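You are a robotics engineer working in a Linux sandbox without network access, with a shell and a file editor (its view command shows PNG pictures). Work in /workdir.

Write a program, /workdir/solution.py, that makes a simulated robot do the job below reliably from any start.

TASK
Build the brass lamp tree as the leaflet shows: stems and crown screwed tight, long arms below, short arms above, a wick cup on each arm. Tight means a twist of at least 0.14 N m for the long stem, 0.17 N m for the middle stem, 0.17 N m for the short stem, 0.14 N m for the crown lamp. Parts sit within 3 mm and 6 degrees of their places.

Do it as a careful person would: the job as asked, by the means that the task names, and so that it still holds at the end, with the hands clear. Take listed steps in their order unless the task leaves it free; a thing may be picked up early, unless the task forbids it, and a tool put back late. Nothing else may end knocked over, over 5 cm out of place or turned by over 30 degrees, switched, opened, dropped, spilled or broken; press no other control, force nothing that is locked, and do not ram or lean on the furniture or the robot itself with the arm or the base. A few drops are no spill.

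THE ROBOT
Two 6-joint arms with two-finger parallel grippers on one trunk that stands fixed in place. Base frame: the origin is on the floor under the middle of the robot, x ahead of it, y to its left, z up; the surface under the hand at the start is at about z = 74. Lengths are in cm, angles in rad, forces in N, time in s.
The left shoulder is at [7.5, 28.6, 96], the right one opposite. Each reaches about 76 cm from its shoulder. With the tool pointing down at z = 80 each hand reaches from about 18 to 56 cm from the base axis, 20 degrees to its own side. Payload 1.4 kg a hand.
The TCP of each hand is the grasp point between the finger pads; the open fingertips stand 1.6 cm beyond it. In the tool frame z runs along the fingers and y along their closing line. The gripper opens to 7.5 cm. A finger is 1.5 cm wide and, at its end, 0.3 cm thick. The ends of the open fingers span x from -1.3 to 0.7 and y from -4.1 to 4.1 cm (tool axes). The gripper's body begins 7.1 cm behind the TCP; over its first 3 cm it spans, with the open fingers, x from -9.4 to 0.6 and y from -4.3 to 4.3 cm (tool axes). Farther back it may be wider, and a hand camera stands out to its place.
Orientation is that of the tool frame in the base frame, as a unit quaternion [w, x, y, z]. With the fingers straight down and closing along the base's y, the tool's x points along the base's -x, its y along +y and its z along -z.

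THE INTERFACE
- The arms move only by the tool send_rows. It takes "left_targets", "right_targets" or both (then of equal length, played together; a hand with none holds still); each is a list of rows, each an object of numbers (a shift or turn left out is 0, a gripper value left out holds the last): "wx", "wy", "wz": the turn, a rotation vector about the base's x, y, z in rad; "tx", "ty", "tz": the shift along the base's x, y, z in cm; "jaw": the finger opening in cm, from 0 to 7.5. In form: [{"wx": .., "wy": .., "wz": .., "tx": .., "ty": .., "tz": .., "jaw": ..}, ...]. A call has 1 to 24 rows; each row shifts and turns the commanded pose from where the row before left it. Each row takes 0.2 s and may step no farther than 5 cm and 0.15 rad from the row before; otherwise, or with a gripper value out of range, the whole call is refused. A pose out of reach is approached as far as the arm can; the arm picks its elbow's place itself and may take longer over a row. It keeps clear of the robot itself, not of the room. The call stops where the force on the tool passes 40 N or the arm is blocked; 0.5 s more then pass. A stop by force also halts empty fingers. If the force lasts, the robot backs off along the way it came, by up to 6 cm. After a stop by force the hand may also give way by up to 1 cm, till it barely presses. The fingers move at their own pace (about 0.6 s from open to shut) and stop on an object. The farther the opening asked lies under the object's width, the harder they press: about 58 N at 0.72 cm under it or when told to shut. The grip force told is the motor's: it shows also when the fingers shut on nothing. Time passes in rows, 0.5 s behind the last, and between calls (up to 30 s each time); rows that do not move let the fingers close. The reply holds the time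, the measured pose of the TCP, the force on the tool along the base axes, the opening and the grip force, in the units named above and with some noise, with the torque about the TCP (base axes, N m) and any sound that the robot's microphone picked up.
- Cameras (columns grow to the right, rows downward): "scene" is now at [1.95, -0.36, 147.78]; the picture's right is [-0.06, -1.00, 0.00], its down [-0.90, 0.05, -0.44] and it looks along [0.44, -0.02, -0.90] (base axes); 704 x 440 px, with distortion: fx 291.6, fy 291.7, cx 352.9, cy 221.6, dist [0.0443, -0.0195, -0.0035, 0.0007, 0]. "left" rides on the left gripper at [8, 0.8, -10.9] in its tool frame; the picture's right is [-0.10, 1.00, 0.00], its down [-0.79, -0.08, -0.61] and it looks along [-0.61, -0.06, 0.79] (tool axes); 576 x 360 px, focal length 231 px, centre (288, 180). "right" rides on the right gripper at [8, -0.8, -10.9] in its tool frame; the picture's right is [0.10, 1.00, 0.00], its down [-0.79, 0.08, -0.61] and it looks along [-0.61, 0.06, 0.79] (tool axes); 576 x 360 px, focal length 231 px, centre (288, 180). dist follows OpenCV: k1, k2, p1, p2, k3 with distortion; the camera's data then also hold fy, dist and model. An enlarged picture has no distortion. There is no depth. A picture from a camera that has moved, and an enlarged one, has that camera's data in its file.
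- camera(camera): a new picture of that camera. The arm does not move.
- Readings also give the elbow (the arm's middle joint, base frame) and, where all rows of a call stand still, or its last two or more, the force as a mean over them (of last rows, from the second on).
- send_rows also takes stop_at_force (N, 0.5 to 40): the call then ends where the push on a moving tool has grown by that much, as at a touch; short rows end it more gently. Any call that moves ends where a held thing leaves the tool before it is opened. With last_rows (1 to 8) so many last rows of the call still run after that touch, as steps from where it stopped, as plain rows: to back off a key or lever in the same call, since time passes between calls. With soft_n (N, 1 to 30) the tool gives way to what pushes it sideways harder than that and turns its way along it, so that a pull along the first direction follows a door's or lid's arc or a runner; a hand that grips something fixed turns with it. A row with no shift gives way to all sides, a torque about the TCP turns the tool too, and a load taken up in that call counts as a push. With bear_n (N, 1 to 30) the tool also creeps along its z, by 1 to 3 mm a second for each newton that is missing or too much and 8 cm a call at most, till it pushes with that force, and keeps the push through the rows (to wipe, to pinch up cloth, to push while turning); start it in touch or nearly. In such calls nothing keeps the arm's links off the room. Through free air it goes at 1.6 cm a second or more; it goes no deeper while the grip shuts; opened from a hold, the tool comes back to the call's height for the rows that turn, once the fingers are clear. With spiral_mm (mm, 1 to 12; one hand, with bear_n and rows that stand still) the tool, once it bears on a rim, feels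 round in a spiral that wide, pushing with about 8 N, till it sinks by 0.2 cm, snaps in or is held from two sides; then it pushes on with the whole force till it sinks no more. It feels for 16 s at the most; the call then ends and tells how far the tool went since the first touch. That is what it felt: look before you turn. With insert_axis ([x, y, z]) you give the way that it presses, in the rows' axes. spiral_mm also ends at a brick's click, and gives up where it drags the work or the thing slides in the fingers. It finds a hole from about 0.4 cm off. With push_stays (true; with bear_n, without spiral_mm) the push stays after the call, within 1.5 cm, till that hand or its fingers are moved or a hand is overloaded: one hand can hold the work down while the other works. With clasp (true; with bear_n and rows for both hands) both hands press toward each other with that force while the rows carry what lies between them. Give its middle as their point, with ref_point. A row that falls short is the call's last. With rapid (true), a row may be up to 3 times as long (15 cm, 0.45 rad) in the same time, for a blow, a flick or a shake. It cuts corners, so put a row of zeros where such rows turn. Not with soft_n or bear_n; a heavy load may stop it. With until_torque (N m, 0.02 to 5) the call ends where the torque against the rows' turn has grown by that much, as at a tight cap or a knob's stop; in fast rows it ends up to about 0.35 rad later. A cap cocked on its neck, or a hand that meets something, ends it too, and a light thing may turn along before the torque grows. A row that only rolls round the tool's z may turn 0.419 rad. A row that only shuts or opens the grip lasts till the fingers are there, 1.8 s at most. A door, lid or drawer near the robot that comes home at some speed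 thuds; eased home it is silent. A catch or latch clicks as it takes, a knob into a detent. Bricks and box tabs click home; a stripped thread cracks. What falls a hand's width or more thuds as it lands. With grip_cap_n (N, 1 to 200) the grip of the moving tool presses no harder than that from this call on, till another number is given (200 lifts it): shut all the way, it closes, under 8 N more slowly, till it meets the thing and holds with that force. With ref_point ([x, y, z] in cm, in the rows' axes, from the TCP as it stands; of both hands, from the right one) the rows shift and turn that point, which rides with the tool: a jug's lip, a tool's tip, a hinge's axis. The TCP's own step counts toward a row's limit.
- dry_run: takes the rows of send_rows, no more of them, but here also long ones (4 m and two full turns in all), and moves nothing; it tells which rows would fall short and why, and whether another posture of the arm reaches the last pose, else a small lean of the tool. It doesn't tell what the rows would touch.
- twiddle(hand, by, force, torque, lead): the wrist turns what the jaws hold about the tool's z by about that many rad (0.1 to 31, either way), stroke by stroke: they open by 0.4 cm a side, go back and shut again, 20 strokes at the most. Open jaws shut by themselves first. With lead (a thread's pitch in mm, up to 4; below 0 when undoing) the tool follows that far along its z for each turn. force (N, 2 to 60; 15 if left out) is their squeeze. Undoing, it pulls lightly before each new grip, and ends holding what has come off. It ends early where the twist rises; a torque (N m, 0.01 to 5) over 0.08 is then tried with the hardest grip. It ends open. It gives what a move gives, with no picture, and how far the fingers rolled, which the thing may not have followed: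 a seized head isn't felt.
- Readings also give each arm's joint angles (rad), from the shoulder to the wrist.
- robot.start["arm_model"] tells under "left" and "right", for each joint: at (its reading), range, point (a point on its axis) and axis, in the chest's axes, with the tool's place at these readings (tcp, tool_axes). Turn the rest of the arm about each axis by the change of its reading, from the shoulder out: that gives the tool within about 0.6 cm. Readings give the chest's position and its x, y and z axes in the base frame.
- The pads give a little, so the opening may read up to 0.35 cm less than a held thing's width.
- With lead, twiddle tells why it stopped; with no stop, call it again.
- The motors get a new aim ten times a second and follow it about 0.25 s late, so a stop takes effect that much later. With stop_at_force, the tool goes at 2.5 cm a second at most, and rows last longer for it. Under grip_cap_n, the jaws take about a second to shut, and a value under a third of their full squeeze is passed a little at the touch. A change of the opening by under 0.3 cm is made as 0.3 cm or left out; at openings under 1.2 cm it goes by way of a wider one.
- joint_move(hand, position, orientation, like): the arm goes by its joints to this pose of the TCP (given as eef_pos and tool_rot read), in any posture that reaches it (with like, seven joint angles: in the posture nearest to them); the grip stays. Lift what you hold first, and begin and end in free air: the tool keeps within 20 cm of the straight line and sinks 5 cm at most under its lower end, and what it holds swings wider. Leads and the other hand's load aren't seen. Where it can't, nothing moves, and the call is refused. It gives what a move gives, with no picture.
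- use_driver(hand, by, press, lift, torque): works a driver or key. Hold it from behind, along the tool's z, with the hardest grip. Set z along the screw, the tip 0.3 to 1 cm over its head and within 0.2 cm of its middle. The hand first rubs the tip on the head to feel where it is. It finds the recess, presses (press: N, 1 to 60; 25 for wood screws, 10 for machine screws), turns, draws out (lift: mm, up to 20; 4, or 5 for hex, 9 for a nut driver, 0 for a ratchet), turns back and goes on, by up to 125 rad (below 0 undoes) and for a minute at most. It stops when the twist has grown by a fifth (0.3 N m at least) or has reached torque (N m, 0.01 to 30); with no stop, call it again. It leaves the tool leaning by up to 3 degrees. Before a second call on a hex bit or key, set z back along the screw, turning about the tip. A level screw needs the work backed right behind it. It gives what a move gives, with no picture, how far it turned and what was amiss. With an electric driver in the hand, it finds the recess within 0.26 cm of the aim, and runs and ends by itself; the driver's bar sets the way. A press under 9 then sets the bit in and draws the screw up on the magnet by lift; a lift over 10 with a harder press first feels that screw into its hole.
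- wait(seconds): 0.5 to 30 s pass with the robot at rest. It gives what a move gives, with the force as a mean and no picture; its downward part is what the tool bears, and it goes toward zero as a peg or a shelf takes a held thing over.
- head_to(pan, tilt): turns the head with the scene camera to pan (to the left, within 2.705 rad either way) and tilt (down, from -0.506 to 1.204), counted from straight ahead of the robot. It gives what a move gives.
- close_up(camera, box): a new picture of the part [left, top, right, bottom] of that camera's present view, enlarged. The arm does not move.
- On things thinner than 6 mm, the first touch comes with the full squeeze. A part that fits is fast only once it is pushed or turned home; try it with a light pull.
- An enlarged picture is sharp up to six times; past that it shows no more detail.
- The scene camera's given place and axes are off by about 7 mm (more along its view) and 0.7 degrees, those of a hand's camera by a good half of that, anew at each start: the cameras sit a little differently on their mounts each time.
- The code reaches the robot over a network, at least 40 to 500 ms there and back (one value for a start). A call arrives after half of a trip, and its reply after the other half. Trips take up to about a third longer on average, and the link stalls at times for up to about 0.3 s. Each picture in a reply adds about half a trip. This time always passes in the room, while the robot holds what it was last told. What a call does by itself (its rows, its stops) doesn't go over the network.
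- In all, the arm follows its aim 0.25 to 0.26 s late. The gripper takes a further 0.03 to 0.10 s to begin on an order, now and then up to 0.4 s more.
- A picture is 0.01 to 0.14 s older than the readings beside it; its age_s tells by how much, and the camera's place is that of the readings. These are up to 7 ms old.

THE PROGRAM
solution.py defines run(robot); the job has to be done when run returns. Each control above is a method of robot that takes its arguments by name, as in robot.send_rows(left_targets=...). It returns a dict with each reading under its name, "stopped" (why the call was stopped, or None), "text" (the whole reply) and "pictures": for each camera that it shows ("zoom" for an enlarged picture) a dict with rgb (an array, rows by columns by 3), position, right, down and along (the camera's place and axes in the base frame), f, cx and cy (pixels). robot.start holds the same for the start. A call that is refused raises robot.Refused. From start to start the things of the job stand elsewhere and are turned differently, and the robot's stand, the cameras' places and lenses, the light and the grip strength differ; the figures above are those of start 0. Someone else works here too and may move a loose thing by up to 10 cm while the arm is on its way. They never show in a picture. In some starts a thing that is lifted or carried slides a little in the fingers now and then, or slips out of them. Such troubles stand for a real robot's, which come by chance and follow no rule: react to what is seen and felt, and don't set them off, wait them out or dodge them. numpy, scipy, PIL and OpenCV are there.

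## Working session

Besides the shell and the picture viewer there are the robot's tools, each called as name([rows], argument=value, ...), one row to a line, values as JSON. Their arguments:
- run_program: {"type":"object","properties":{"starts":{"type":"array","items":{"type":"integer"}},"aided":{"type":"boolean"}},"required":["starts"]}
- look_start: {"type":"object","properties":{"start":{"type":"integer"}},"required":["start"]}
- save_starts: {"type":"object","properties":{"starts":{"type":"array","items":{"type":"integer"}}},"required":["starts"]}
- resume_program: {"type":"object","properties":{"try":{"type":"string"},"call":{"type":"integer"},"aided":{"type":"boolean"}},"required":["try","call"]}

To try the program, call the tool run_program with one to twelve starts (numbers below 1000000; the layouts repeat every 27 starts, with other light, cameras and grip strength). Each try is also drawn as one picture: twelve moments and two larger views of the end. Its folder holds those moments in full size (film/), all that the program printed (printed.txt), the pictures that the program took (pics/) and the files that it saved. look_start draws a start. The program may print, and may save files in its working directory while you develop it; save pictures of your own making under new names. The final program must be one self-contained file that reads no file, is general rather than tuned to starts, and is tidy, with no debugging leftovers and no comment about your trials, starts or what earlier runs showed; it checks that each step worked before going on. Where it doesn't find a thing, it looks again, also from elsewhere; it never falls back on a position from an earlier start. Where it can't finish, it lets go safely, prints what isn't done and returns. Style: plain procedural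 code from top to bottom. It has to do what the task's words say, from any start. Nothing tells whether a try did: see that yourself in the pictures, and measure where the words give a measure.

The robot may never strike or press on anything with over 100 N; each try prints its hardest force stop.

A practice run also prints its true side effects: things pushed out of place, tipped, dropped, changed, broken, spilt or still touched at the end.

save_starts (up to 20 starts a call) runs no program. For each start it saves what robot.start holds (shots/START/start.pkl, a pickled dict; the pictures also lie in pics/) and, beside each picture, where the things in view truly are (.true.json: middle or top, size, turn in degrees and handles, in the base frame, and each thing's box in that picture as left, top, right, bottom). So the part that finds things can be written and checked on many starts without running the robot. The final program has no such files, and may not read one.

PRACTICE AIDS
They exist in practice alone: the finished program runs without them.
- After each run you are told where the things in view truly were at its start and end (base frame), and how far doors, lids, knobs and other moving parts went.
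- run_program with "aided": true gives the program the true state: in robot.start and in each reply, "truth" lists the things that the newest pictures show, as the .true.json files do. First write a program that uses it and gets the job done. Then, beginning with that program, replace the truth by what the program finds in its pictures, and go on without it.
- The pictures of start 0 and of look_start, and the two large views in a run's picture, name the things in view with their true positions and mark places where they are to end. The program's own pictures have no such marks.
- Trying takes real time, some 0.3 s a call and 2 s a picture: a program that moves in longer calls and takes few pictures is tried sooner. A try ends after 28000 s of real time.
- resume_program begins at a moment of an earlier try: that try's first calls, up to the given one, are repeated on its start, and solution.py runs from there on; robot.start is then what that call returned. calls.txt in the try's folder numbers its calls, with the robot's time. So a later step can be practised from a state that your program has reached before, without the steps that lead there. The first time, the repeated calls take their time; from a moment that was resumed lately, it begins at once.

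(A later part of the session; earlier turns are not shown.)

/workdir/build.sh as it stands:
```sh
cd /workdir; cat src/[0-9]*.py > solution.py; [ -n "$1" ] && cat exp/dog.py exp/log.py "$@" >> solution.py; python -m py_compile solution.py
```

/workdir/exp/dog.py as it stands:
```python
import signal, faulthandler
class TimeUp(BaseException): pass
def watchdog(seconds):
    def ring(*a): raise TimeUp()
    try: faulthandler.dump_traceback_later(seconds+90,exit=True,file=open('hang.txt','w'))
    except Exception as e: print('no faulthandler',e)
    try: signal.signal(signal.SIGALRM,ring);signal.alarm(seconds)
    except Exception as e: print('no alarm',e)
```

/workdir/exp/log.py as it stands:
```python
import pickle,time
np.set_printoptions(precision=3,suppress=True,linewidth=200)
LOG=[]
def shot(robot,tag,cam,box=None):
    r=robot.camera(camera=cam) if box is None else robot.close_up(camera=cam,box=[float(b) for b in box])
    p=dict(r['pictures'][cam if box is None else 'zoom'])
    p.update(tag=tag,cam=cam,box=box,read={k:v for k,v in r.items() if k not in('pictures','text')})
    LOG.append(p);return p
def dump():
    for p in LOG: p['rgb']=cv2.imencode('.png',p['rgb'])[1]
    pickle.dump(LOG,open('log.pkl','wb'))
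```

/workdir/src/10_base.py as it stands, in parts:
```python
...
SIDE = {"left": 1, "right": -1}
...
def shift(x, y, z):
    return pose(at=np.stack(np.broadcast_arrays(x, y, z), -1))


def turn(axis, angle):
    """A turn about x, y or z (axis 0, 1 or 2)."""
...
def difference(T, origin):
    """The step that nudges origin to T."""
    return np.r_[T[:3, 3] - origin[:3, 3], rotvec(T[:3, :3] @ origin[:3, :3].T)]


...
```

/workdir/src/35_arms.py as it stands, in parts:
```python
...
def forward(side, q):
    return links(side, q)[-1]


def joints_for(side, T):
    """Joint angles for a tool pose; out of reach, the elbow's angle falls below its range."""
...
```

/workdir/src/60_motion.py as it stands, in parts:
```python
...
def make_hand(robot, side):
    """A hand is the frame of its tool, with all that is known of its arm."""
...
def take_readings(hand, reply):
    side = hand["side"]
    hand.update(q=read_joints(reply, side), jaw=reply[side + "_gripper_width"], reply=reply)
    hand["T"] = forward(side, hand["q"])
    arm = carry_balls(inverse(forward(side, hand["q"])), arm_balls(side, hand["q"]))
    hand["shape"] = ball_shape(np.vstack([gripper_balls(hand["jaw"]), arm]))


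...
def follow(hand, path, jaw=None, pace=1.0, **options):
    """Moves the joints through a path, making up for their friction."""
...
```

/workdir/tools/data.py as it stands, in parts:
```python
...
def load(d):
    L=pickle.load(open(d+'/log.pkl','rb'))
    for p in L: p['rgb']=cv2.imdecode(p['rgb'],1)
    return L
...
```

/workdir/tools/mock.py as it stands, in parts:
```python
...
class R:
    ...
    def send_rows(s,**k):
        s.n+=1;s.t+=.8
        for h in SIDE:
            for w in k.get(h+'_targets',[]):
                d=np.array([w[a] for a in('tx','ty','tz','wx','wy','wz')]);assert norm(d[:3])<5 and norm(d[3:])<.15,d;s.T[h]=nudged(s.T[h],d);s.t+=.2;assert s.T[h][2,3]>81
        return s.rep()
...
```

```bash
cd /workdir && cat tools/dev.py tools/det.py tools/detall.sh tools/mock.py tools/kinerr.py tools/kinfit.py exp/e5.py tools/data.py tools/cache.py
```

```text
import glob,sys,os
sys.path.insert(0,'/workdir/tools')
for _f in sorted(glob.glob('/workdir/src/[0-9]*.py')): exec(compile(open(_f).read(),_f,'exec'))
from data import *
from plot import grid,plot
import time
np.set_printoptions(precision=3,suppress=True,linewidth=200)
def camT(p):
    u,_,v=np.linalg.svd(np.c_[p['right'],p['down'],p['along']]);return pose(u@v,p['position'])
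def overlay(view,frames,others=(),k=1,crop=False,text=None):
    im=cv2.resize(view['rgb'][...,::-1],None,fx=k,fy=k,interpolation=cv2.INTER_CUBIC);allp=[]
    for f in frames:
        e=visible_edges(view,f,others)
        if not len(e[0]): continue
        px=(edge_geometry(view,f,e)[1]+.5)*k-.5;allp.append(px)
        for p,o in zip(px,e[2]): cv2.circle(im,tuple(np.round(p*16).astype(int)),10,(0,0,255) if o.any() else (255,0,0),-1,cv2.LINE_AA,4)
    if crop and allp:
        a=np.vstack(allp);lo=np.maximum(a.min(0)-crop,0).astype(int);hi=(a.max(0)+crop).astype(int);im=im[lo[1]:hi[1],lo[0]:hi[0]].copy()
    if text: cv2.putText(im,text,(3,12),0,.42,(255,255,255))
    return im
def photos():
    return {p['tag']:p for s in ('010_start5','008_start6','010_start7','008_start8','008_start0') for p in load('/workdir/runs/'+s)}
def rectify(view,T,xs,zs,res=0.0125,y=0):
    X,Z=np.meshgrid(np.arange(xs[0],xs[1],res),np.arange(zs[1],zs[0],-res))
    px=project(view,apply(T,np.dstack([X,X*0+y,Z])))[0].astype('f4');im=cv2.remap(view['rgb'][...,::-1].copy(),px,None,cv2.INTER_CUBIC);o=im.copy()
    for x in np.arange(np.ceil(xs[0]),xs[1]): u=int(round((x-xs[0])/res));cv2.line(o,(u,0),(u,9999),(255,255,255));cv2.putText(im,'%d'%x,(u+2,12),0,.4,(0,0,255))
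    for z in np.arange(np.ceil(zs[0]),zs[1]): v=int(round((zs[1]-z)/res));cv2.line(o,(0,v),(9999,v),(255,255,255));cv2.putText(im,'%d'%z,(2,v-2),0,.4,(0,0,255))
    return cv2.addWeighted(im,.7,o,.3,0)
def cached(name):
    c=pickle.load(open('/workdir/cache/'+name,'rb'));v=dict(c['view'],levels={});return v,[dict(make_thing(k,T),truth=t) for k,T,t in c['things']],c['T0']
exec(open('/workdir/tools/dev.py').read())
NAMES={'lamp foot':'foot','long lamp arm':'long arm','short lamp arm':'short arm','wick cup':'cup','crown lamp':'crown','slotted board':'rack'}
KINDS=[k for k in SHAPES if k not in('rack','peg board')]
def detect(d):
    L=load(d);t=[p for p in L if p['tag']=='tile'];t0=time.process_time()
    view=make_view(stitched(t),{'T':camT(t[0])});small=shrunk(view,view['f']/640)
    brass,wood,cloth,paper=materials(small['rgb'])
    outline,leaflet,region=find_table(small,cloth,paper)
    boards=find_boards(view,small,wood&region)
    parts=find_parts(view,small,region,KINDS,boards,[])
    return L,view,boards,parts,leaflet,time.process_time()-t0
def compare(L,things):
    tr=[t for t in truth(L) if NAMES.get(t['name'],t['name']) in SHAPES];used=set();A=[];B=[];msg=[];pairs=[]
    for t in tr:
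        k=NAMES.get(t['name'],t['name']);c=[(norm(middle(f)-t['centre']),i) for i,f in enumerate(things) if f['kind']==k]
        if not c or min(c)[0]>4.5: msg.append('MISS %s %s t%s'%(k,t['centre'],t['tilt']));continue
        i=min(c)[1];used.add(i);A.append(middle(things[i]));B.append(t['centre']);pairs.append((things[i],t))
    A=np.array(A);B=np.array(B);X=np.c_[A[:,:2],A[:,:2]**2,A[:,0]*A[:,1],np.ones(len(A))];w=np.ones(len(A))
    for _ in range(5): e=B-A-X@np.linalg.lstsq(X*w[:,None],(B-A)*w[:,None],rcond=None)[0];w=1/(1+(norm(e)/.15)**2)
    for (f,t),x in zip(pairs,e):
        tilt=np.degrees(np.arccos(f['T'][2,2].clip(-1,1)))
        if norm(x)>.4 or abs(tilt-t['tilt'])>6 or f.get('quality',1)<.7: msg.append('%s %s err %s tilt %.0f/%d q%.2f'%(f['kind'],t['centre'],x.round(1),tilt,t['tilt'],f.get('quality',1)))
    for i,f in enumerate(things):
        if i not in used and sum(g['kind']==f['kind'] for g in things)!=KIT.get(f['kind'],1): msg.append('EXTRA %s %s q%.2f'%(f['kind'],middle(f).round(0),f.get('quality',1)))
    return msg,pairs
if __name__=='__main__' and sys.argv[0].endswith('det.py'):
    for d in sys.argv[1:]:
        L,view,boards,parts,leaflet,dt=detect(d)
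        print(d,len(boards),len(parts),'%.1fs'%dt,'medq %.2f'%np.median([p['quality'] for p in parts]),None if leaflet is None else leaflet[:,:2].ravel().round(0))
        for m in compare(L,boards+parts)[0]: print('   ',m)
    cv2.imwrite('/workdir/pics/m.png',overlay(view,boards+parts,boards+parts,crop=20))
def fails(ds,qmin=.6):
    ims=[]
    for d in ds:
        L,view,boards,parts,leaflet,dt=detect(d);small=shrunk(view,view['f']/640);ev=brass_evidence(small,find_table(small,*materials(small["rgb"])[2:])[2],boards)
        msg,pairs=compare(L,boards+parts);pts=[]
        for m in msg:
            if m.startswith('EXTRA'): continue
            if m.startswith('MISS') or float(m[-4:])<qmin or abs(eval(m.split('tilt ')[1].split()[0].replace('/','-')))>6: pts.append(eval(m[m.index('['):m.index(']')+1]))
        for c3 in pts:
            p=min(parts,key=lambda p:norm(middle(p)-c3));c3=np.array(c3)+np.median([middle(a)-b['centre'] for a,b in pairs],0)
            c=project(view,c3)[0];v=dict(view,rgb=cv2.getRectSubPix(view['rgb'],(171,171),c.round().tolist()),centre=view['centre']-c.round()+85)
            ims.append(overlay(v,parts,boards+parts,k=1.5,text='%s %s %.2f'%(d[-7:],p['kind'],p['quality'])))
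            m=cv2.getRectSubPix(ev*127+128,(76,76),project(small,c3)[0].tolist());ims[-1][-76:,-76:]=m[...,None]
    grid(ims,6,'/workdir/pics/m.png')
cd /workdir; D=($(ls -d runs/00[67]_* runs/011_* runs/012_* 2>/dev/null)); n=$((${#D[@]}/2))
(timeout 560 python tools/det.py ${D[@]:0:n} > /tmp/o1 2>&1 &  timeout 560 python tools/det.py ${D[@]:n} > /tmp/o2 2>&1; wait); cat /tmp/o1 /tmp/o2
import pickle,numpy as np,sys,os
os.chdir('/tmp');exec(open('/workdir/solution.py').read())
class R:
    def __init__(s):
        s.start=pickle.load(open('/workdir/shots/0/start.pkl','rb'));s.T={h:forward(h,read_joints(s.start,h)) for h in SIDE};s.n=0;s.t=0
    def rep(s):
        r=dict(s.start,stopped=None)
        for h in SIDE:
            q=joints_for(h,s.T[h]);k=SIDE[h];r[h+'_joint angles']=[-k*q[0],q[1],0,q[2],q[3],k*q[4]+np.pi/2,-k*q[5]];r[h+'_eef_pos']=s.T[h][:3,3];r[h+'_tool_rot']=np.roll(Rotation.from_matrix(s.T[h][:3,:3]).as_quat(),1)
        r['pictures']=dict(r['pictures'],zoom=r['pictures']['scene']);return r
    def send_rows(s,**k):
        s.n+=1;s.t+=.8
        for h in SIDE:
            for w in k.get(h+'_targets',[]):
                d=np.array([w[a] for a in('tx','ty','tz','wx','wy','wz')]);assert norm(d[:3])<5 and norm(d[3:])<.15,d;s.T[h]=nudged(s.T[h],d);s.t+=.2;assert s.T[h][2,3]>81
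        return s.rep()
    def __getattr__(s,n): return lambda **k:s.rep()
r=R();run(r);print(r.n,r.t)
exec(open('/workdir/tools/dev.py').read())
out=[];ims=[]
def calib_mount(h,tool,ps):
    cam={'T':camera_mount(h),'parent':tool};wire={'T':np.eye(4),'parent':tool,'shape':finger_outlines()};vs=[make_view(p,cam) for p in ps]
    b=belief(cam,.4,.005);best=[]
    for s in likely_shifts(vs[-1],[wire],[],1.0,2):
        for dz in(-.6,0,.6):
            cam['T']=moved(b[1],-tool['T'][:3,:3].T@s)@shift(0,0,dz);sh=fit([(v,wire) for v in vs],[b],spreads=(.2,.15,.1,.05,.03))[0];best.append((sh.mean(),cam['T']))
    q,cam['T']=max(best,key=lambda b:b[0]);return cam,q
for n in sorted(os.listdir('/workdir/cache')):
    if not n.startswith(sys.argv[1]): continue
    v,things,_=cached(n);L=load('/workdir/runs/'+n)
    for f in things: fit([(v,f)],[belief(f,[.3,.3,.001],[.003,.003,.1])],things,(.1,.05,.03))
    for h in SIDE:
        tool={'T':np.eye(4),'shape':ball_shape(gripper_balls(7.5))}
        cam,q=calib_mount(h,tool,[p for p in L if p['cam']==h and p['tag'] in('fingers','park')])
        for p in L:
            if p['cam']==h and p['tag']=='hand':
                T0=tool['T']=forward(h,p['q']);hv=make_view(p,cam)
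                seen=[f for f in things if in_picture(hv,project(hv,middle(f))[0]) and project(hv,middle(f))[1]>5 and norm(middle(f)-placed(cam)[:3,3])<50]
                if len(seen)<4: continue
                best=[];C0=placed(cam);depth=np.median([project(hv,middle(f))[1] for f in seen])
                for roll in(-.07,0,.07):
                    C=C0@turn(2,roll);tool['T']=C@inverse(cam['T'])
                    for s in likely_shifts(hv,seen,[tool],.16*depth,1):
                        tool['T']=pose(swing(C[:3,2]*depth+s*.7,C[:3,2])@C[:3,:3],C[:3,3])@inverse(cam['T'])
                        sh,cn,cov=fit([(hv,f) for f in seen],[belief(tool,1,.05)],[tool],(1.0,.7,.5,.3,.2,.1,.05));best.append((sh@cn/max(cn.sum(),1),tool['T'],cov))
                    if best[-1][0]>.7: break
                sc,T,cov=max(best,key=lambda b:b[0]);tool['T']=T
                dq=joints_for(h,T)-p['q'];out.append((n,h,p['q'],T,sc,cov,p.get('way')))
                print(n[4:],h[0],'%.2f %.2f'%(q,sc),p['q'].round(2),(dq*1000).round(0),difference(T,T0)[:3].round(1),'%.2f'%np.sqrt(np.trace(cov[:3,:3]))) if sc>.62 else None
pickle.dump(out,open('/workdir/cache/kinerr'+sys.argv[1],'wb'));print(len(out),sum(o[4]>.62 for o in out))
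exec(open('/workdir/tools/dev.py').read())
O=[o for k in('1','2') for o in pickle.load(open('/workdir/cache/kinerr011_start'+k,'rb')) if np.sqrt(np.trace(o[5][3:,3:]))<.003 and o[4]>.64]
G={}
for o in O: G.setdefault(o[:2],[]).append(o)
G={k:g for k,g in G.items() if len(g)>=9};print(len(O),len(G))
def blk(R): return np.kron(np.eye(2),R)
P=np.eye(6)[:,:3]
def grav(h,q):
    F=links(h,q);ms=[(1,(0,0,13),1.2),(2,(-4,0,12),1.0),(3,(-2,0,5),.45),(4,(0,0,2),.37),(6,(-4,0,-9),.7)];t=np.zeros(6)
    for k,c,m in ms:
        p=apply(F[k],c)
        for j in range(min(k,5)+1): t[j]+=np.cross(p-F[j][:3,3],[0,0,-9.81*m])@(F[j][:3,:3]@JOINT_AXES[j])/100
    return t
def base_rot(h,q):
    p=forward(h,q)[:3,3]-[6,30*SIDE[h],96];return np.vstack([np.cross(np.eye(3),p).T,np.eye(3)])
J=jacobian
terms={'j':lambda h,q,w:J(h,q)*.02,'bp':lambda h,q,w:P,'tool':lambda h,q,w:blk(forward(h,q)[:3,:3])@np.diag([.05,.05,.05,.002,.002,.002]),
'g':lambda h,q,w:J(h,q)*grav(h,q)*[0,.002,.002,.01,.01,.01],'way':lambda h,q,w:J(h,q)*w*.003,'sg':lambda h,q,w:J(h,q)*np.tanh(grav(h,q)/.05)*.004,'gain':lambda h,q,w:J(h,q)*q*.01,'br':lambda h,q,w:base_rot(h,q)*.005,
'sin':lambda h,q,w:np.c_[J(h,q)*np.sin(q),J(h,q)*np.cos(q)]*.01}
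def test(names,show=False):
    R=[];X=[]
    for k,g in G.items():
        w=np.r_[[1/.05]*3,[1/.002]*3];A=[np.hstack([terms[n](o[1],o[2],o[6]) for n in names])*w[:,None] for o in g];b=[difference(o[3],forward(o[1],o[2]))*w for o in g]
        for i in range(len(g)+1):
            AA=np.vstack(A[:i]+A[i+1:]);bb=np.concatenate(b[:i]+b[i+1:]);u=np.ones(len(bb))
            for _ in range(4): x=np.linalg.solve(AA.T@(AA*u[:,None])+np.eye(AA.shape[1]),AA.T@(bb*u));u=np.repeat(1/(1+((bb-AA@x).reshape(-1,6)**2).mean(1)/4),6)
            if i<len(g): R.append((b[i]-A[i]@x)/w)
        X.append(x)
    print(names,1.48*np.median(abs(np.array(R)),0)*[10,10,10,1e3,1e3,1e3])
    if show: print(np.mean(X,0).round(2),np.std(X,0).round(2),sep='\n')
    return np.array(X),np.array(R)
MP=np.diag([1,1,1,0,0,0]);MW=np.eye(6)-MP
terms['jp']=lambda h,q,w:MP@J(h,q)*.01;terms['jw']=lambda h,q,w:MW@J(h,q)*.03;terms['js']=lambda h,q,w:J(h,q)*.01
terms['bw']=lambda h,q,w:np.eye(6)[:,3:]*.02;terms['bs']=lambda h,q,w:P*.15
for k in (3,4,5): terms['w%d'%k]=lambda h,q,w,k=k:blk(links(h,q)[k][:3,:3])[:,3:]*.02
O=[o for k in('1','2') for o in pickle.load(open('/workdir/cache/kinerr011_start'+k,'rb')) if np.sqrt(np.trace(o[5][3:,3:]))<.006 and o[4]>.64]
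G={}
for o in O: G.setdefault(o[:2],[]).append(o)
for k in range(6): terms['s%d'%k]=lambda h,q,w,k=k:blk(links(h,q)[k][:3,:3])[:,:3]
def em(names,show=False):
    D=[([np.hstack([terms[n](o[1],o[2],o[6]) for n in names]) for o in g],[difference(o[3],forward(o[1],o[2])) for o in g],[o[5]*2+np.diag(np.r_[[.03]*3,[.0012]*3]**2) for o in g]) for g in G.values()]
    D=[tuple(map(np.array,d)) for d in D];n=D[0][0].shape[2];mu=np.zeros(n);var=np.ones(n);U=[np.ones(len(d[0])) for d in D]
    for it in range(80):
        X=[];V=[];R=[]
        for k,(A,b,C) in enumerate(D):
            W=np.linalg.inv(C);Hs=A.swapaxes(1,2)@W@A*U[k][:,None,None];gs=(A.swapaxes(1,2)@W@b[...,None])[...,0]*U[k][:,None]
            H=Hs.sum(0)+np.diag(1/var);g=gs.sum(0)+mu/var;S=np.linalg.inv(H);x=S@g;X.append(x);V.append(np.diag(S))
            r=b-A@x;U[k]=(4+6)/(4+np.einsum('ni,nij,nj->n',r,W,r))
            if it==79: R+=list(b-(A@np.linalg.solve(H-Hs,(g-gs)[...,None]))[...,0])
        X=np.array(X);mu=X.mean(0)*.9;var=((X-mu)**2).mean(0)+np.mean(V,0)+1e-9
    print(names,1.48*np.median(abs(np.array(R)),0)*[10,10,10,1e3,1e3,1e3])
    if show:
        i=0
        for nm in names: k=terms[nm]('left',np.ones(6),np.ones(6)).shape[1];print('  ',nm,mu[i:i+k].round(2),np.sqrt(var[i:i+k]).round(2));i+=k
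    return X,np.array(R)
def run(robot):
    watchdog(900)
    H={h:make_hand(robot,h) for h in SIDE}
    PARK={h:np.array([SIDE[h]*1.5,0.0,1.55,1.3,0,0]) for h in SIDE}
    for h in SIDE: follow(H[h],[PARK[h]])
    robot.head_to(pan=0,tilt=1.0)
    p=shot(robot,'wide','scene')
    pts=np.array([[x,y,74] for x in (18,85) for y in (-64,54)])-p['position']
    u=p['f']*(pts@p['right'])/(pts@p['along'])+p['cx'];v=p['f']*(pts@p['down'])/(pts@p['along'])+p['cy']
    w,hh=144,90
    for y in np.linspace(v.min(),v.max()-hh,3):
        for x in np.linspace(u.min(),u.max()-w,4): shot(robot,'tile','scene',[x,y,x+w,y+hh])
    for h in SIDE:
        shot(robot,'park',h);shot(robot,'fingers',h,[178,110,398,248])
    for pan in (1.7,1.4):
        robot.head_to(pan=pan,tilt=0.6);shot(robot,'truth','scene')
    rng=np.random.default_rng(int(abs(robot.start['left_eef_pos'][0])*100))
    for h in SIDE:
        hand=H[h];n=4000;U=lambda a,b:rng.uniform(a,b,n)
        T=shift(U(30,58),SIDE[h]*U(-8,42),U(84,100))@turn(0,U(-.7,.7))@turn(1,-U(-.2,1.0))@turn(2,U(-2.5,2.5))@turn(1,np.pi)
        q=joints_for(h,T);B=np.concatenate([carry_balls(T,PALM_BALLS),arm_balls(h,q)],1);C=T@camera_mount(h)
        hit=C[:,:3,3]+C[:,:3,2]*((74-C[:,2,3])/np.minimum(C[:,2,2],-.01))[:,None]
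        ok=(joint_room(q)>.1)&((B[...,2]-B[...,3]).min(1)>83)&((B[...,0]+B[...,3]).max(1)<63)&(hit[:,0]>32)&(hit[:,0]<68)&(abs(hit[:,1])<36)&(C[:,2,2]<-.45)
        for q1 in q[ok][:16]:
            d=np.sign(np.linalg.solve(jacobian(h,q1),[0,0,-1,0,0,0]));d[[0,4,5]]=rng.choice([-1,1],3)
            if rng.random()<.4: d=rng.choice([-1.,1],6)
            mid=(hand['q']+q1)/2;mid[1]-=.12
            E=[];lags=[]
            for k in range(3):
                s=follow(hand,[mid]*(k==0)+[q1-d*.025,q1]);E.append(hand['q']-q1);lags.append(joints_for(h,hand['aim'])-hand['q'])
                if s: print(s)
            shot(robot,'hand',h).update(q=hand['q'],way=d,E=np.array(E),lags=np.array(lags),force=hand['reply'][h+'_contact_force'])
        follow(hand,[np.r_[hand['q'][0],PARK[h][1:]],PARK[h]])
    robot.head_to(pan=0,tilt=-0.5)
    dump()
import pickle,glob,cv2,numpy as np
def load(d):
    L=pickle.load(open(d+'/log.pkl','rb'))
    for p in L: p['rgb']=cv2.imdecode(p['rgb'],1)
    return L
def truth(L):
    o={}
    for p in L:
        if p['tag']=='hand' and 'way' in p: break
        for t in p['read'].get('truth') or []: o[(t['name'],tuple(np.round(t.get('centre',t.get('top')),0)))]=t
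    return [o[k] for k in sorted(o)]
def ortho(tiles,res=0.08,z=75,x0=85,x1=16,y0=56,y1=-66):
    X,Y=np.meshgrid(np.arange(x0,x1,-res),np.arange(y0,y1,-res),indexing='ij');out=np.zeros(X.shape+(3,),np.uint8)
    for p in tiles:
        P=np.dstack([X,Y,X*0+z])-p['position'];d=P@p['along']
        u=(p['f']*(P@p['right'])/d+p['cx']).astype('f4');v=(p['f']*(P@p['down'])/d+p['cy']).astype('f4')
        H,W=p['rgb'].shape[:2];m=(u>0)&(u<W-1)&(v>0)&(v<H-1)
        out[m]=cv2.remap(p['rgb'],u,v,1)[m]
    return out
exec(open('/workdir/tools/det.py').read())
os.makedirs('/workdir/cache',exist_ok=True)
for d in sys.argv[1:]:
    L,view,boards,parts,leaflet,dt=detect(d);msg,pairs=compare(L,boards+parts)
    cam=view['camera'];T0=cam['T'].copy()
    px=np.array([project(view,middle(f))[0] for f,t in pairs]);P=np.array([t['centre'] for f,t in pairs])
    from scipy.optimize import least_squares
    def res(x): cam['T']=nudged(T0,x);return (project(view,P)[0]-px).ravel()
    s=least_squares(res,np.zeros(6),loss='soft_l1');res(s.x)
    print(d,'cam err (cam axes)',(s.x[:3]@T0[:3,:3]).round(2),np.degrees(s.x[3:]@T0[:3,:3]).round(2),'rms px %.1f'%s.fun.std(),[t['size'] for t in truth(L) if 'three' in t['name']])
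    out=[]
    for f,t in pairs:
        T=cam['T']@inverse(T0)@f['T'];c=apply(T,f['shape']['middle']);e=cam['T'][:3,3];c=e+(c-e)*(t['centre'][2]-e[2])/(c[2]-e[2])
        out.append((f['kind'],moved(f['T'],c-middle(f)),t))
    pickle.dump(dict(view={k:view[k] for k in('rgb','f','centre','camera')},T0=T0,things=out),open('/workdir/cache/'+d.split('/')[-1],'wb'))
```

View /workdir/start0/pics/000_scene.png

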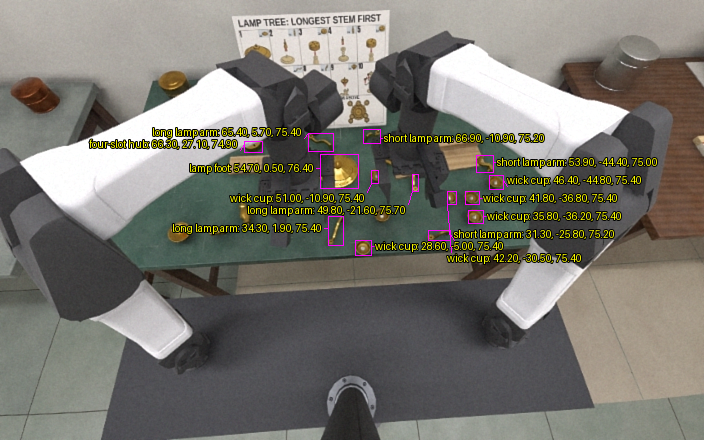

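```bash
cd /workdir && bash tools/detall.sh 2>&1 | cut -c1-150
```

```text
runs/006_start0 2 21 6.6s medq 0.88 [ 73. -15.  73.  27.]
runs/006_start5 2 21 7.9s medq 0.89 [ 69. -28.  67.  14.]
runs/007_start1 2 20 6.3s medq 0.90 [ 76. -15.  76.  16.]
    MISS long arm [68.2, -13.6, 75.4] t6
runs/007_start10 2 21 7.6s medq 0.87 [ 73. -39.  72.   4.]
runs/007_start11 2 21 8.7s medq 0.87 [ 69. -18.  70.  23.]
    foot [46.2, 5.5, 76.4] err [-0.  0.  0.] tilt 0/0 q0.65
runs/007_start12 2 21 9.5s medq 0.87 [ 81. -17.  79.  25.]
    foot [58.7, 17.1, 76.4] err [0. 0. 0.] tilt 0/0 q0.67
    long arm [56.6, -24.5, 74.7] err [ 0.1 -0.1 -0.1] tilt 82/71 q0.81
runs/007_start13 2 21 6.2s medq 0.89 [ 76. -21.  75.  22.]
runs/007_start2 2 21 7.1s medq 0.89 [ 77. -17.  77.  26.]
runs/007_start3 2 21 8.6s medq 0.88 [ 67. -13.  69.  29.]
runs/007_start4 2 21 7.1s medq 0.90 [ 74. -19.  67.  22.]
runs/007_start6 2 21 7.6s medq 0.90 [ 71. -33.  69.   9.]
runs/007_start7 2 21 6.8s medq 0.90 [ 81. -25.  80.  17.]
runs/007_start8 2 21 7.7s medq 0.88 [ 75. -21.  73.  21.]
runs/007_start9 2 21 7.5s medq 0.87 [ 76. -18.  75.  24.]
runs/011_start14 2 21 10.8s medq 0.88 [ 71. -14.  75.  28.]
runs/011_start15 2 21 9.7s medq 0.89 [ 62. -28.  64.  -7.]
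    foot [44.3, -12.4, 76.4] err [0. 0. 0.] tilt 0/0 q0.70
runs/011_start16 2 21 7.3s medq 0.88 [ 77. -18.  77.  25.]
runs/011_start17 2 21 7.5s medq 0.89 [ 74. -14.  78.  29.]
runs/011_start18 2 21 8.4s medq 0.85 [ 75. -12.  79.  29.]
    foot [59.7, 9.1, 76.4] err [-0.1 -0.   0.1] tilt 0/0 q0.67
runs/011_start19 2 21 8.3s medq 0.90 [ 65. -21.  68.  22.]
    short arm [60.1, -38.1, 75.2] err [ 0. -0. -0.] tilt 17/15 q0.70
runs/011_start20 2 21 7.3s medq 0.88 [ 67. -22.  65.  21.]
runs/011_start21 2 21 6.8s medq 0.90 [ 77. -28.  75.  14.]
runs/011_start22 2 21 9.2s medq 0.87 [ 77. -25.  75.  17.]
runs/011_start23 2 21 8.4s medq 0.90 [ 76. -17.  75.  26.]
    long arm [38.5, -48.2, 75.4] err [-0.3  0.5 -0.3] tilt 178/6 q0.72
runs/011_start24 2 21 8.3s medq 0.88 [66. -7. 67. 21.]
    long arm [54.2, -8.9, 77.1] err [ 1.1 -0.2 -1.6] tilt 2/2 q0.81
runs/011_start25 2 21 9.1s medq 0.88 [ 69. -14.  69.  28.]
    foot [46.7, 7.4, 76.4] err [ 0. -0.  0.] tilt 0/0 q0.67
```

View /workdir/pics/m.png

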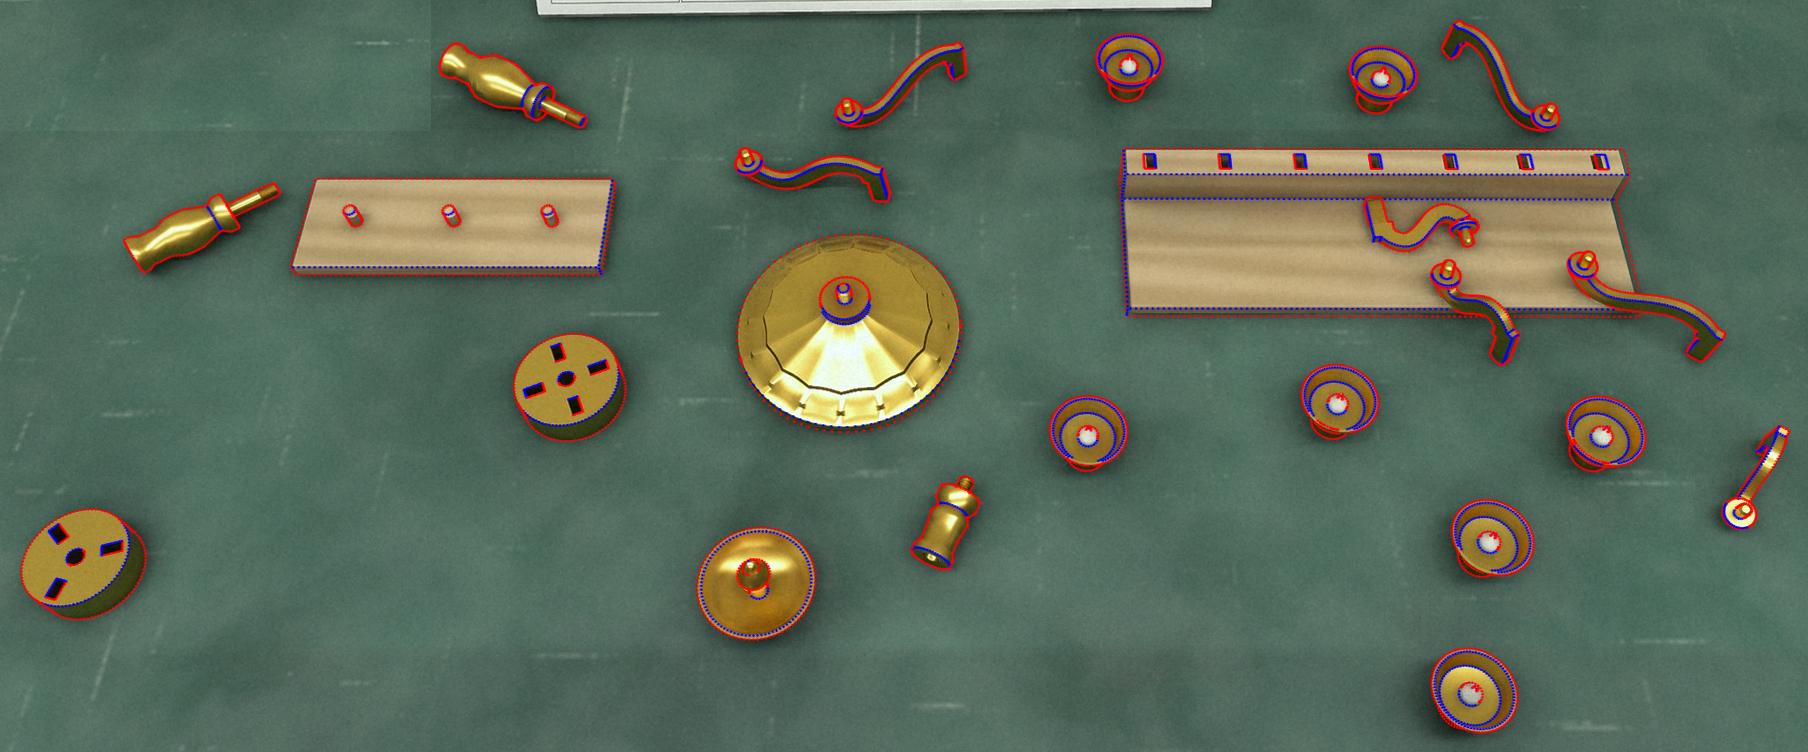

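```bash
cd /workdir && cat > exp/e6.py <<'E'
def run(robot):
    watchdog(600)
    H={h:make_hand(robot,h) for h in SIDE}
    robot.head_to(pan=0,tilt=-0.5)
    Q={h:joints_for(h,shift(38,SIDE[h]*18,93)@turn(1,np.pi)) for h in SIDE}
    for h in SIDE: follow(H[h],[Q[h]])
    R=[]
    def play(tag,ds):
        k={}
        for h in SIDE:
            rows=[]
            for d in ds:
                a=forward(h,Q[h]+d);rows.append(dict(zip(("tx","ty","tz","wx","wy","wz"),difference(a,H[h]['aim']).tolist())));H[h]['aim']=a
            k[h+'_targets']=rows
        r=robot.send_rows(**k)
        for h in SIDE: take_readings(H[h],r)
        R.append((tag,np.array(ds),[H[h]['q']-Q[h] for h in SIDE],r['clock']))
    s=np.array([1,1,-1,1,1,1.]);L=np.array([8,24,18,19,17,16])*1e-3*s;o=s*1e-3
    play('x',[-L,-2*L])
    for k in range(40): play('creep',[-2*L+L*(k+1)*.125])
    rng=np.random.default_rng(1)
    for n in (1,3,8):
        for k in range(10):
            c=rng.uniform(-5,5,6)*o;play('x',[c]);play('ramp%d'%n,[c-L-15*o,c-L-30*o,c+L-30*o]+[c+L-30*o*(1-(i+1)/n) for i in range(n)])
    for k in range(10):
        c=rng.uniform(-8,8,6)*o;play('dither',[c]+[c+L*a*(-1)**i for i,a in enumerate(np.linspace(1.9,.8,12))]+[c])
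    for k in range(10):
        c=rng.uniform(-8,8,6)*o;play('dither6',[c]+[c+L*a*(-1)**i for i,a in enumerate(np.linspace(1.9,1.0,6))]+[c])
    play('x',[0*L,-L-10*o,-L-10*o,0*L,L,L,0*L])
    for k in range(30): play('pulse',[L*(.8+k*.08),L*(k*.08-.5)])
    pickle.dump(R,open('r.pkl','wb'))
E
bash build.sh exp/e6.py && timeout 100 python tools/mock.py
```

```text
154 352.59999999999195
```

run_program(starts=[0,1,2])

```text
start 0: the program ran to its end; ended at 263 s after 155 calls; force stops 0; side effects: none; picture: runs/012_start0/film.png
truly, at the start (base frame, cm): lamp foot middle [54.7, 0.5, 76.4], turned -87.0 degrees; four-slot hub middle [66.3, 27.1, 74.9], turned -12.0 degrees; long lamp arm middle [65.4, 5.7, 75.4], turned 54.0 degrees; wick cup middle [51.0, -10.9, 75.4], turned -21.0 degrees; long lamp arm middle [34.3, 1.9, 75.4], turned 154.0 degrees; wick cup middle [46.4, -44.8, 75.4], turned 95.0 degrees; long lamp arm middle [49.8, -21.6, 75.7], turned -178.0 degrees; wick cup middle [28.6, -5.0, 75.4], turned 0.0 degrees; long lamp arm middle [55.9, -16.0, 75.0], turned 85.0 degrees; wick cup middle [35.8, -36.2, 75.4], turned -179.0 degrees; three-slot hub middle [57.4, 11.0, 74.9], turned -90.0 degrees; short lamp arm middle [31.3, -25.8, 75.2], turned 101.0 degrees; wick cup middle [41.8, -36.8, 75.4], turned 92.0 degrees; short lamp arm middle [66.9, -10.9, 75.2], turned -57.0 degrees; wick cup middle [42.2, -30.5, 75.4], turned 32.0 degrees; short lamp arm middle [53.9, -44.4, 75.0], turned -144.0 degrees
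truly, at the end (base frame, cm): lamp foot middle [54.7, 0.5, 76.4], turned -87.0 degrees; four-slot hub middle [66.3, 27.1, 74.9], turned -12.0 degrees; long lamp arm middle [65.4, 5.7, 75.4], turned 54.0 degrees; wick cup middle [51.0, -10.9, 75.4], turned -21.0 degrees; long lamp arm middle [34.3, 1.9, 75.4], turned 154.0 degrees; wick cup middle [46.4, -44.8, 75.4], turned 95.0 degrees; long lamp arm middle [49.8, -21.6, 75.7], turned -178.0 degrees; wick cup middle [28.6, -5.0, 75.4], turned 0.0 degrees; long lamp arm middle [55.9, -16.0, 75.0], turned 85.0 degrees; wick cup middle [35.8, -36.2, 75.4], turned -179.0 degrees; three-slot hub middle [57.4, 11.0, 74.9], turned -90.0 degrees; short lamp arm middle [31.3, -25.8, 75.2], turned 101.0 degrees; wick cup middle [41.8, -36.8, 75.4], turned 92.0 degrees; short lamp arm middle [66.9, -10.9, 75.2], turned -57.0 degrees; wick cup middle [42.2, -30.5, 75.4], turned 32.0 degrees; short lamp arm middle [53.9, -44.4, 75.0], turned -144.0 degrees

start 1: the program ran to its end; ended at 221 s after 155 calls; force stops 0; side effects: none; picture: runs/012_start1/film.png
truly, at the start (base frame, cm): lamp foot middle [52.5, -8.9, 76.4], turned -161.0 degrees; four-slot hub middle [49.8, 31.4, 74.9], turned -27.0 degrees; long lamp arm middle [68.2, -13.6, 75.4], turned -177.0 degrees; wick cup middle [67.2, 2.0, 75.4], turned -7.0 degrees; long lamp arm middle [68.4, -45.8, 75.4], turned -131.0 degrees; wick cup middle [39.3, -21.3, 75.4], turned -102.0 degrees; long lamp arm middle [50.5, -50.9, 75.4], turned -179.0 degrees; wick cup middle [29.2, -40.3, 75.4], turned 156.0 degrees; long lamp arm middle [40.6, -32.0, 75.4], turned 179.0 degrees; wick cup middle [47.9, -43.3, 75.4], turned 74.0 degrees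; three-slot hub middle [39.0, 39.1, 74.9], turned -72.0 degrees; short lamp arm middle [67.3, -24.4, 75.2], turned 86.0 degrees; wick cup middle [39.2, -39.4, 75.4], turned -127.0 degrees; short lamp arm middle [33.5, -24.7, 75.2], turned 178.0 degrees; wick cup middle [40.1, -49.9, 75.4], turned 0.0 degrees; short lamp arm middle [68.2, -36.9, 75.2], turned -109.0 degrees
truly, at the end (base frame, cm): lamp foot middle [52.5, -8.9, 76.4], turned -161.0 degrees; four-slot hub middle [49.8, 31.4, 74.9], turned -27.0 degrees; long lamp arm middle [68.2, -13.6, 75.4], turned -177.0 degrees; wick cup middle [67.2, 2.0, 75.4], turned -7.0 degrees; long lamp arm middle [68.4, -45.8, 75.4], turned -131.0 degrees; wick cup middle [39.3, -21.3, 75.4], turned -102.0 degrees; long lamp arm middle [50.5, -50.9, 75.4], turned -179.0 degrees; wick cup middle [29.2, -40.3, 75.4], turned 156.0 degrees; long lamp arm middle [40.6, -32.0, 75.4], turned 179.0 degrees; wick cup middle [47.9, -43.3, 75.4], turned 74.0 degrees; three-slot hub middle [39.0, 39.1, 74.9], turned -72.0 degrees; short lamp arm middle [67.3, -24.4, 75.2], turned 86.0 degrees; wick cup middle [39.2, -39.4, 75.4], turned -127.0 degrees; short lamp arm middle [33.5, -24.7, 75.2], turned 178.0 degrees; wick cup middle [40.1, -49.9, 75.4], turned 0.0 degrees; wick cup middle [37.2, -15.3, 75.4], turned 88.0 degrees

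start 2: the program ran to its end; ended at 217 s after 155 calls; force stops 0; side effects: none; picture: runs/012_start2/film.png
truly, at the start (base frame, cm): lamp foot middle [42.1, 27.8, 76.4], turned -146.0 degrees; four-slot hub middle [54.7, 9.8, 74.9], turned 90.0 degrees; long lamp arm middle [67.1, -31.5, 75.4], turned 39.0 degrees; wick cup middle [67.1, -1.7, 75.4], turned -30.0 degrees; long lamp arm middle [48.1, -44.1, 75.4], turned -144.0 degrees; wick cup middle [67.0, -22.2, 75.4], turned 129.0 degrees; long lamp arm middle [41.3, -10.1, 75.4], turned 135.0 degrees; wick cup middle [50.3, 1.5, 75.4], turned 140.0 degrees; long lamp arm middle [69.0, -9.0, 75.4], turned -139.0 degrees; wick cup middle [40.0, -34.3, 75.4], turned 2.0 degrees; three-slot hub middle [67.7, 13.6, 74.9], turned -97.0 degrees; short lamp arm middle [41.0, -24.2, 75.2], turned 6.0 degrees; wick cup middle [41.1, 1.0, 75.4], turned 42.0 degrees; short lamp arm middle [62.1, -48.9, 75.2], turned 51.0 degrees; wick cup middle [38.6, 7.9, 75.4], turned -171.0 degrees; short lamp arm middle [47.4, -35.9, 75.2], turned -169.0 degrees
truly, at the end (base frame, cm): lamp foot middle [42.1, 27.8, 76.4], turned -146.0 degrees; four-slot hub middle [54.7, 9.8, 74.9], turned 90.0 degrees; long lamp arm middle [67.1, -31.5, 75.4], turned 39.0 degrees; wick cup middle [67.1, -1.7, 75.4], turned -30.0 degrees; long lamp arm middle [48.1, -44.1, 75.4], turned -144.0 degrees; wick cup middle [67.0, -22.2, 75.4], turned 129.0 degrees; long lamp arm middle [41.3, -10.1, 75.4], turned 135.0 degrees; wick cup middle [50.3, 1.5, 75.4], turned 140.0 degrees; long lamp arm middle [69.0, -9.0, 75.4], turned -139.0 degrees; wick cup middle [40.0, -34.3, 75.4], turned 2.0 degrees; three-slot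 hub middle [67.7, 13.6, 74.9], turned -97.0 degrees; short lamp arm middle [41.0, -24.2, 75.2], turned 6.0 degrees; wick cup middle [41.1, 1.0, 75.4], turned 42.0 degrees; short lamp arm middle [62.1, -48.9, 75.2], turned 51.0 degrees; wick cup middle [38.6, 7.9, 75.4], turned -171.0 degrees; short lamp arm middle [47.4, -35.9, 75.2], turned -169.0 degrees
```

```bash
cd /workdir && cat tools/plot.py | head -30; cat > /tmp/a.py <<'E'
import pickle,numpy as np
np.set_printoptions(precision=1,suppress=True,linewidth=220)
for s in range(3):
    R=pickle.load(open('/workdir/runs/012_start%d/r.pkl'%s,'rb'))
    for tag in('ramp1','ramp3','ramp8','dither','dither6'):
        e=np.array([r[1][-1]-np.array(r[2]) for r in R if r[0]==tag])*1e3
        print(s,tag.ljust(8),'mean',e.mean(0).ravel().round(0),'sd',e.std(0).ravel())
    if s==0:
      for tag in('creep','pulse'):
        q=np.array([r[2][0] for r in R if r[0]==tag])*1e3
        for j in range(6): print(tag,j,' '.join('%.0f'%abs(x) for x in np.diff(q[:,j])))
E
python /tmp/a.py
```

```text
import numpy as np,cv2
COL=[(0,0,220),(0,150,0),(220,0,0),(0,150,200),(160,0,160),(120,120,0),(0,0,0)]
def plot(series,title='',size=(450,300),lines=True):
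    W,H=size;im=np.full((H,W,3),255,np.uint8)
    X=np.concatenate([s[0] for s in series]);Y=np.concatenate([s[1] for s in series])
    x0,x1,y0,y1=X.min(),X.max()+1e-9,Y.min(),Y.max()+1e-9
    f=lambda x,y:(int(40+(x-x0)/(x1-x0)*(W-50)),int(H-20-(y-y0)/(y1-y0)*(H-40)))
    def ticks(a,b):
        s=10**np.floor(np.log10((b-a)/2));s*=[m for m in (0.5,1,2,5,10) if (b-a)/(s*m)<=10][0]
        return np.arange(np.ceil(a/s),np.floor(b/s)+1)*s
    for x in ticks(x0,x1): cv2.line(im,f(x,y0),f(x,y1),(220,220,220));cv2.putText(im,'%g'%round(x,6),(f(x,y0)[0]-8,H-6),0,0.35,(0,0,0))
    for y in ticks(y0,y1): cv2.line(im,f(x0,y),f(x1,y),(220,220,220));cv2.putText(im,'%g'%round(y,6),(2,f(x0,y)[1]+4),0,0.35,(0,0,0))
    for k,(x,y) in enumerate(series):
        p=[f(a,b) for a,b in zip(x,y)]
        for q in p: cv2.circle(im,q,2,COL[k%7],-1)
        if lines: cv2.polylines(im,[np.array(p)],False,COL[k%7])
    cv2.putText(im,title,(45,13),0,0.45,(0,0,0))
    return im
def grid(ims,n,path=None):
    H=max(i.shape[0] for i in ims);W=max(i.shape[1] for i in ims)
    ims=[cv2.copyMakeBorder(i,0,H-i.shape[0],0,W-i.shape[1],0) for i in ims]
    ims=ims+[np.zeros_like(ims[0])]*(-len(ims)%n)
    g=np.vstack([np.hstack(ims[i:i+n]) for i in range(0,len(ims),n)])
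    if path: cv2.imwrite(path,g)
    return g
0 ramp1    mean [ -1.  21. -16.  13.  17.  12.  11.  23. -24.  19.  18.  21.] sd [2.  4.5 4.5 2.7 2.5 2.1 2.2 2.2 4.  3.4 1.6 2.7]
0 ramp3    mean [  3.  21. -18.  11.  14.  11.  10.  23. -30.  20.  17.  16.] sd [1.3 2.9 4.2 2.7 2.  1.7 1.5 2.4 3.4 2.6 1.1 2.4]
0 ramp8    mean [  4.  20. -12.   6.  14.  11.   9.  22. -23.  16.  16.  14.] sd [1.6 2.6 3.7 2.9 1.6 2.  1.2 2.3 3.5 2.9 2.  1.5]
0 dither   mean [-5. -6.  5. -8. -3. -6. -2. -5. -1. -1. -1. -1.] sd [1.5 4.2 2.9 1.5 1.3 3.6 3.  4.2 1.8 2.  1.9 1.9]
0 dither6  mean [-6. -9.  8. -8. -3. -8. -0. -8.  2.  0. -2.  0.] sd [1.6 3.6 2.4 2.1 2.  2.3 2.1 3.  3.4 3.4 1.5 1.7]
creep 0 0 1 0 2 0 0 1 0 2 2 0 1 1 1 1 2 1 0 0 1 1 1 3 0 1 1 5 0 0 1 1 2 3 1 0 0 0 1 0
creep 1 0 1 0 0 0 0 0 0 0 0 1 0 0 1 0 1 6 3 0 10 0 0 0 2 10 0 0 7 1 7 0 0 6 1 10 3 0 7 1
creep 2 2 0 0 0 0 0 0 0 0 0 1 0 1 5 0 0 6 0 0 8 1 1 0 0 12 0 0 3 3 5 0 0 1 2 9 1 0 5 1
creep 3 2 1 0 0 0 2 0 0 0 5 2 0 3 1 0 2 4 1 0 7 1 1 0 1 11 0 0 4 0 8 0 1 2 0 5 2 0 7 1
creep 4 0 0 1 0 1 0 0 0 2 0 0 0 2 0 1 0 2 8 2 1 0 2 5 6 1 0 0 0 4 7 0 2 1 1 0 4 0 7 2
creep 5 0 0 0 0 0 1 0 0 0 0 0 0 0 2 0 4 3 1 0 2 3 2 2 0 1 0 6 0 1 7 0 2 4 0 2 1 2 0 1
pulse 0 1 0 1 2 1 1 2 1 0 1 0 0 1 1 1 0 1 4 1 1 0 1 1 0 0 1 1 0 2
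pulse 1 0 1 1 0 0 0 1 0 5 1 1 1 3 3 0 2 1 2 2 1 2 0 1 0 1 7 4 1 4
pulse 2 0 0 4 1 0 0 1 0 3 2 0 0 3 4 0 2 1 0 1 0 3 1 0 0 0 4 5 1 3
pulse 3 0 0 1 1 0 0 1 1 2 2 2 0 2 3 2 2 1 0 0 0 4 2 0 0 1 3 4 2 2
pulse 4 0 0 0 0 2 0 2 1 0 2 2 2 2 1 2 0 1 0 1 2 0 2 1 0 1 2 1 1 0
pulse 5 0 0 0 0 0 0 2 0 2 0 1 1 1 0 4 0 0 3 4 2 2 0 2 2 0 2 2 1 3
1 ramp1    mean [ -1.  23. -17.  13.  16.  12.   5.  23. -30.  23.  17.  15.] sd [1.9 2.7 5.3 3.9 2.4 2.1 2.8 4.9 7.2 4.7 2.1 3.2]
1 ramp3    mean [  3.  23. -21.  14.  15.  10.   6.  23. -29.  20.  18.  11.] sd [1.9 3.9 5.9 3.6 1.4 2.  1.8 4.3 4.8 2.3 1.1 1.9]
1 ramp8    mean [  3.  22. -15.   7.  14.   9.   6.  23. -28.  21.  15.  11.] sd [2.  3.1 3.6 3.  1.6 1.8 0.9 2.7 3.9 2.8 2.7 1.8]
1 dither   mean [ -5.  -4.   6. -10.  -2.  -5.  -2.  -7.  -1.  -1.  -0.  -1.] sd [1.3 4.9 4.5 2.2 2.1 2.9 2.6 3.9 3.9 2.7 1.7 1.7]
1 dither6  mean [ -7.  -7.   6.  -8.  -3.  -8.  -1. -11.   2.  -0.  -1.  -1.] sd [2.  3.  4.3 3.  2.4 2.3 1.8 4.2 3.2 3.2 2.5 1.7]
2 ramp1    mean [ -0.  23. -20.  15.  15.  13.   7.  23. -27.  22.  15.  16.] sd [1.2 3.5 6.3 3.8 1.8 2.6 1.6 4.5 5.5 3.  2.  2.5]
2 ramp3    mean [  3.  22. -18.  10.  13.  10.   8.  23. -25.  19.  14.  13.] sd [1.4 2.5 3.7 2.8 1.3 1.8 1.2 2.4 2.8 1.2 1.4 1.7]
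2 ramp8    mean [  3.  22. -16.   7.  12.  10.   7.  25. -26.  19.  13.  11.] sd [1.3 1.5 2.5 2.  1.7 1.7 1.1 2.2 4.9 2.8 1.7 1.4]
2 dither   mean [ -6.  -7.   8. -10.  -2.  -7.  -2.  -5.  -3.  -1.  -1.  -2.] sd [2.6 4.3 3.6 1.6 0.8 2.7 2.7 3.4 3.2 2.4 1.5 1.7]
2 dither6  mean [-7. -8.  7. -8. -2. -8.  0. -7. -0. -1. -2. -1.] sd [2.1 4.3 3.5 1.9 1.5 1.9 2.6 3.1 3.  2.9 1.3 1.5]
```

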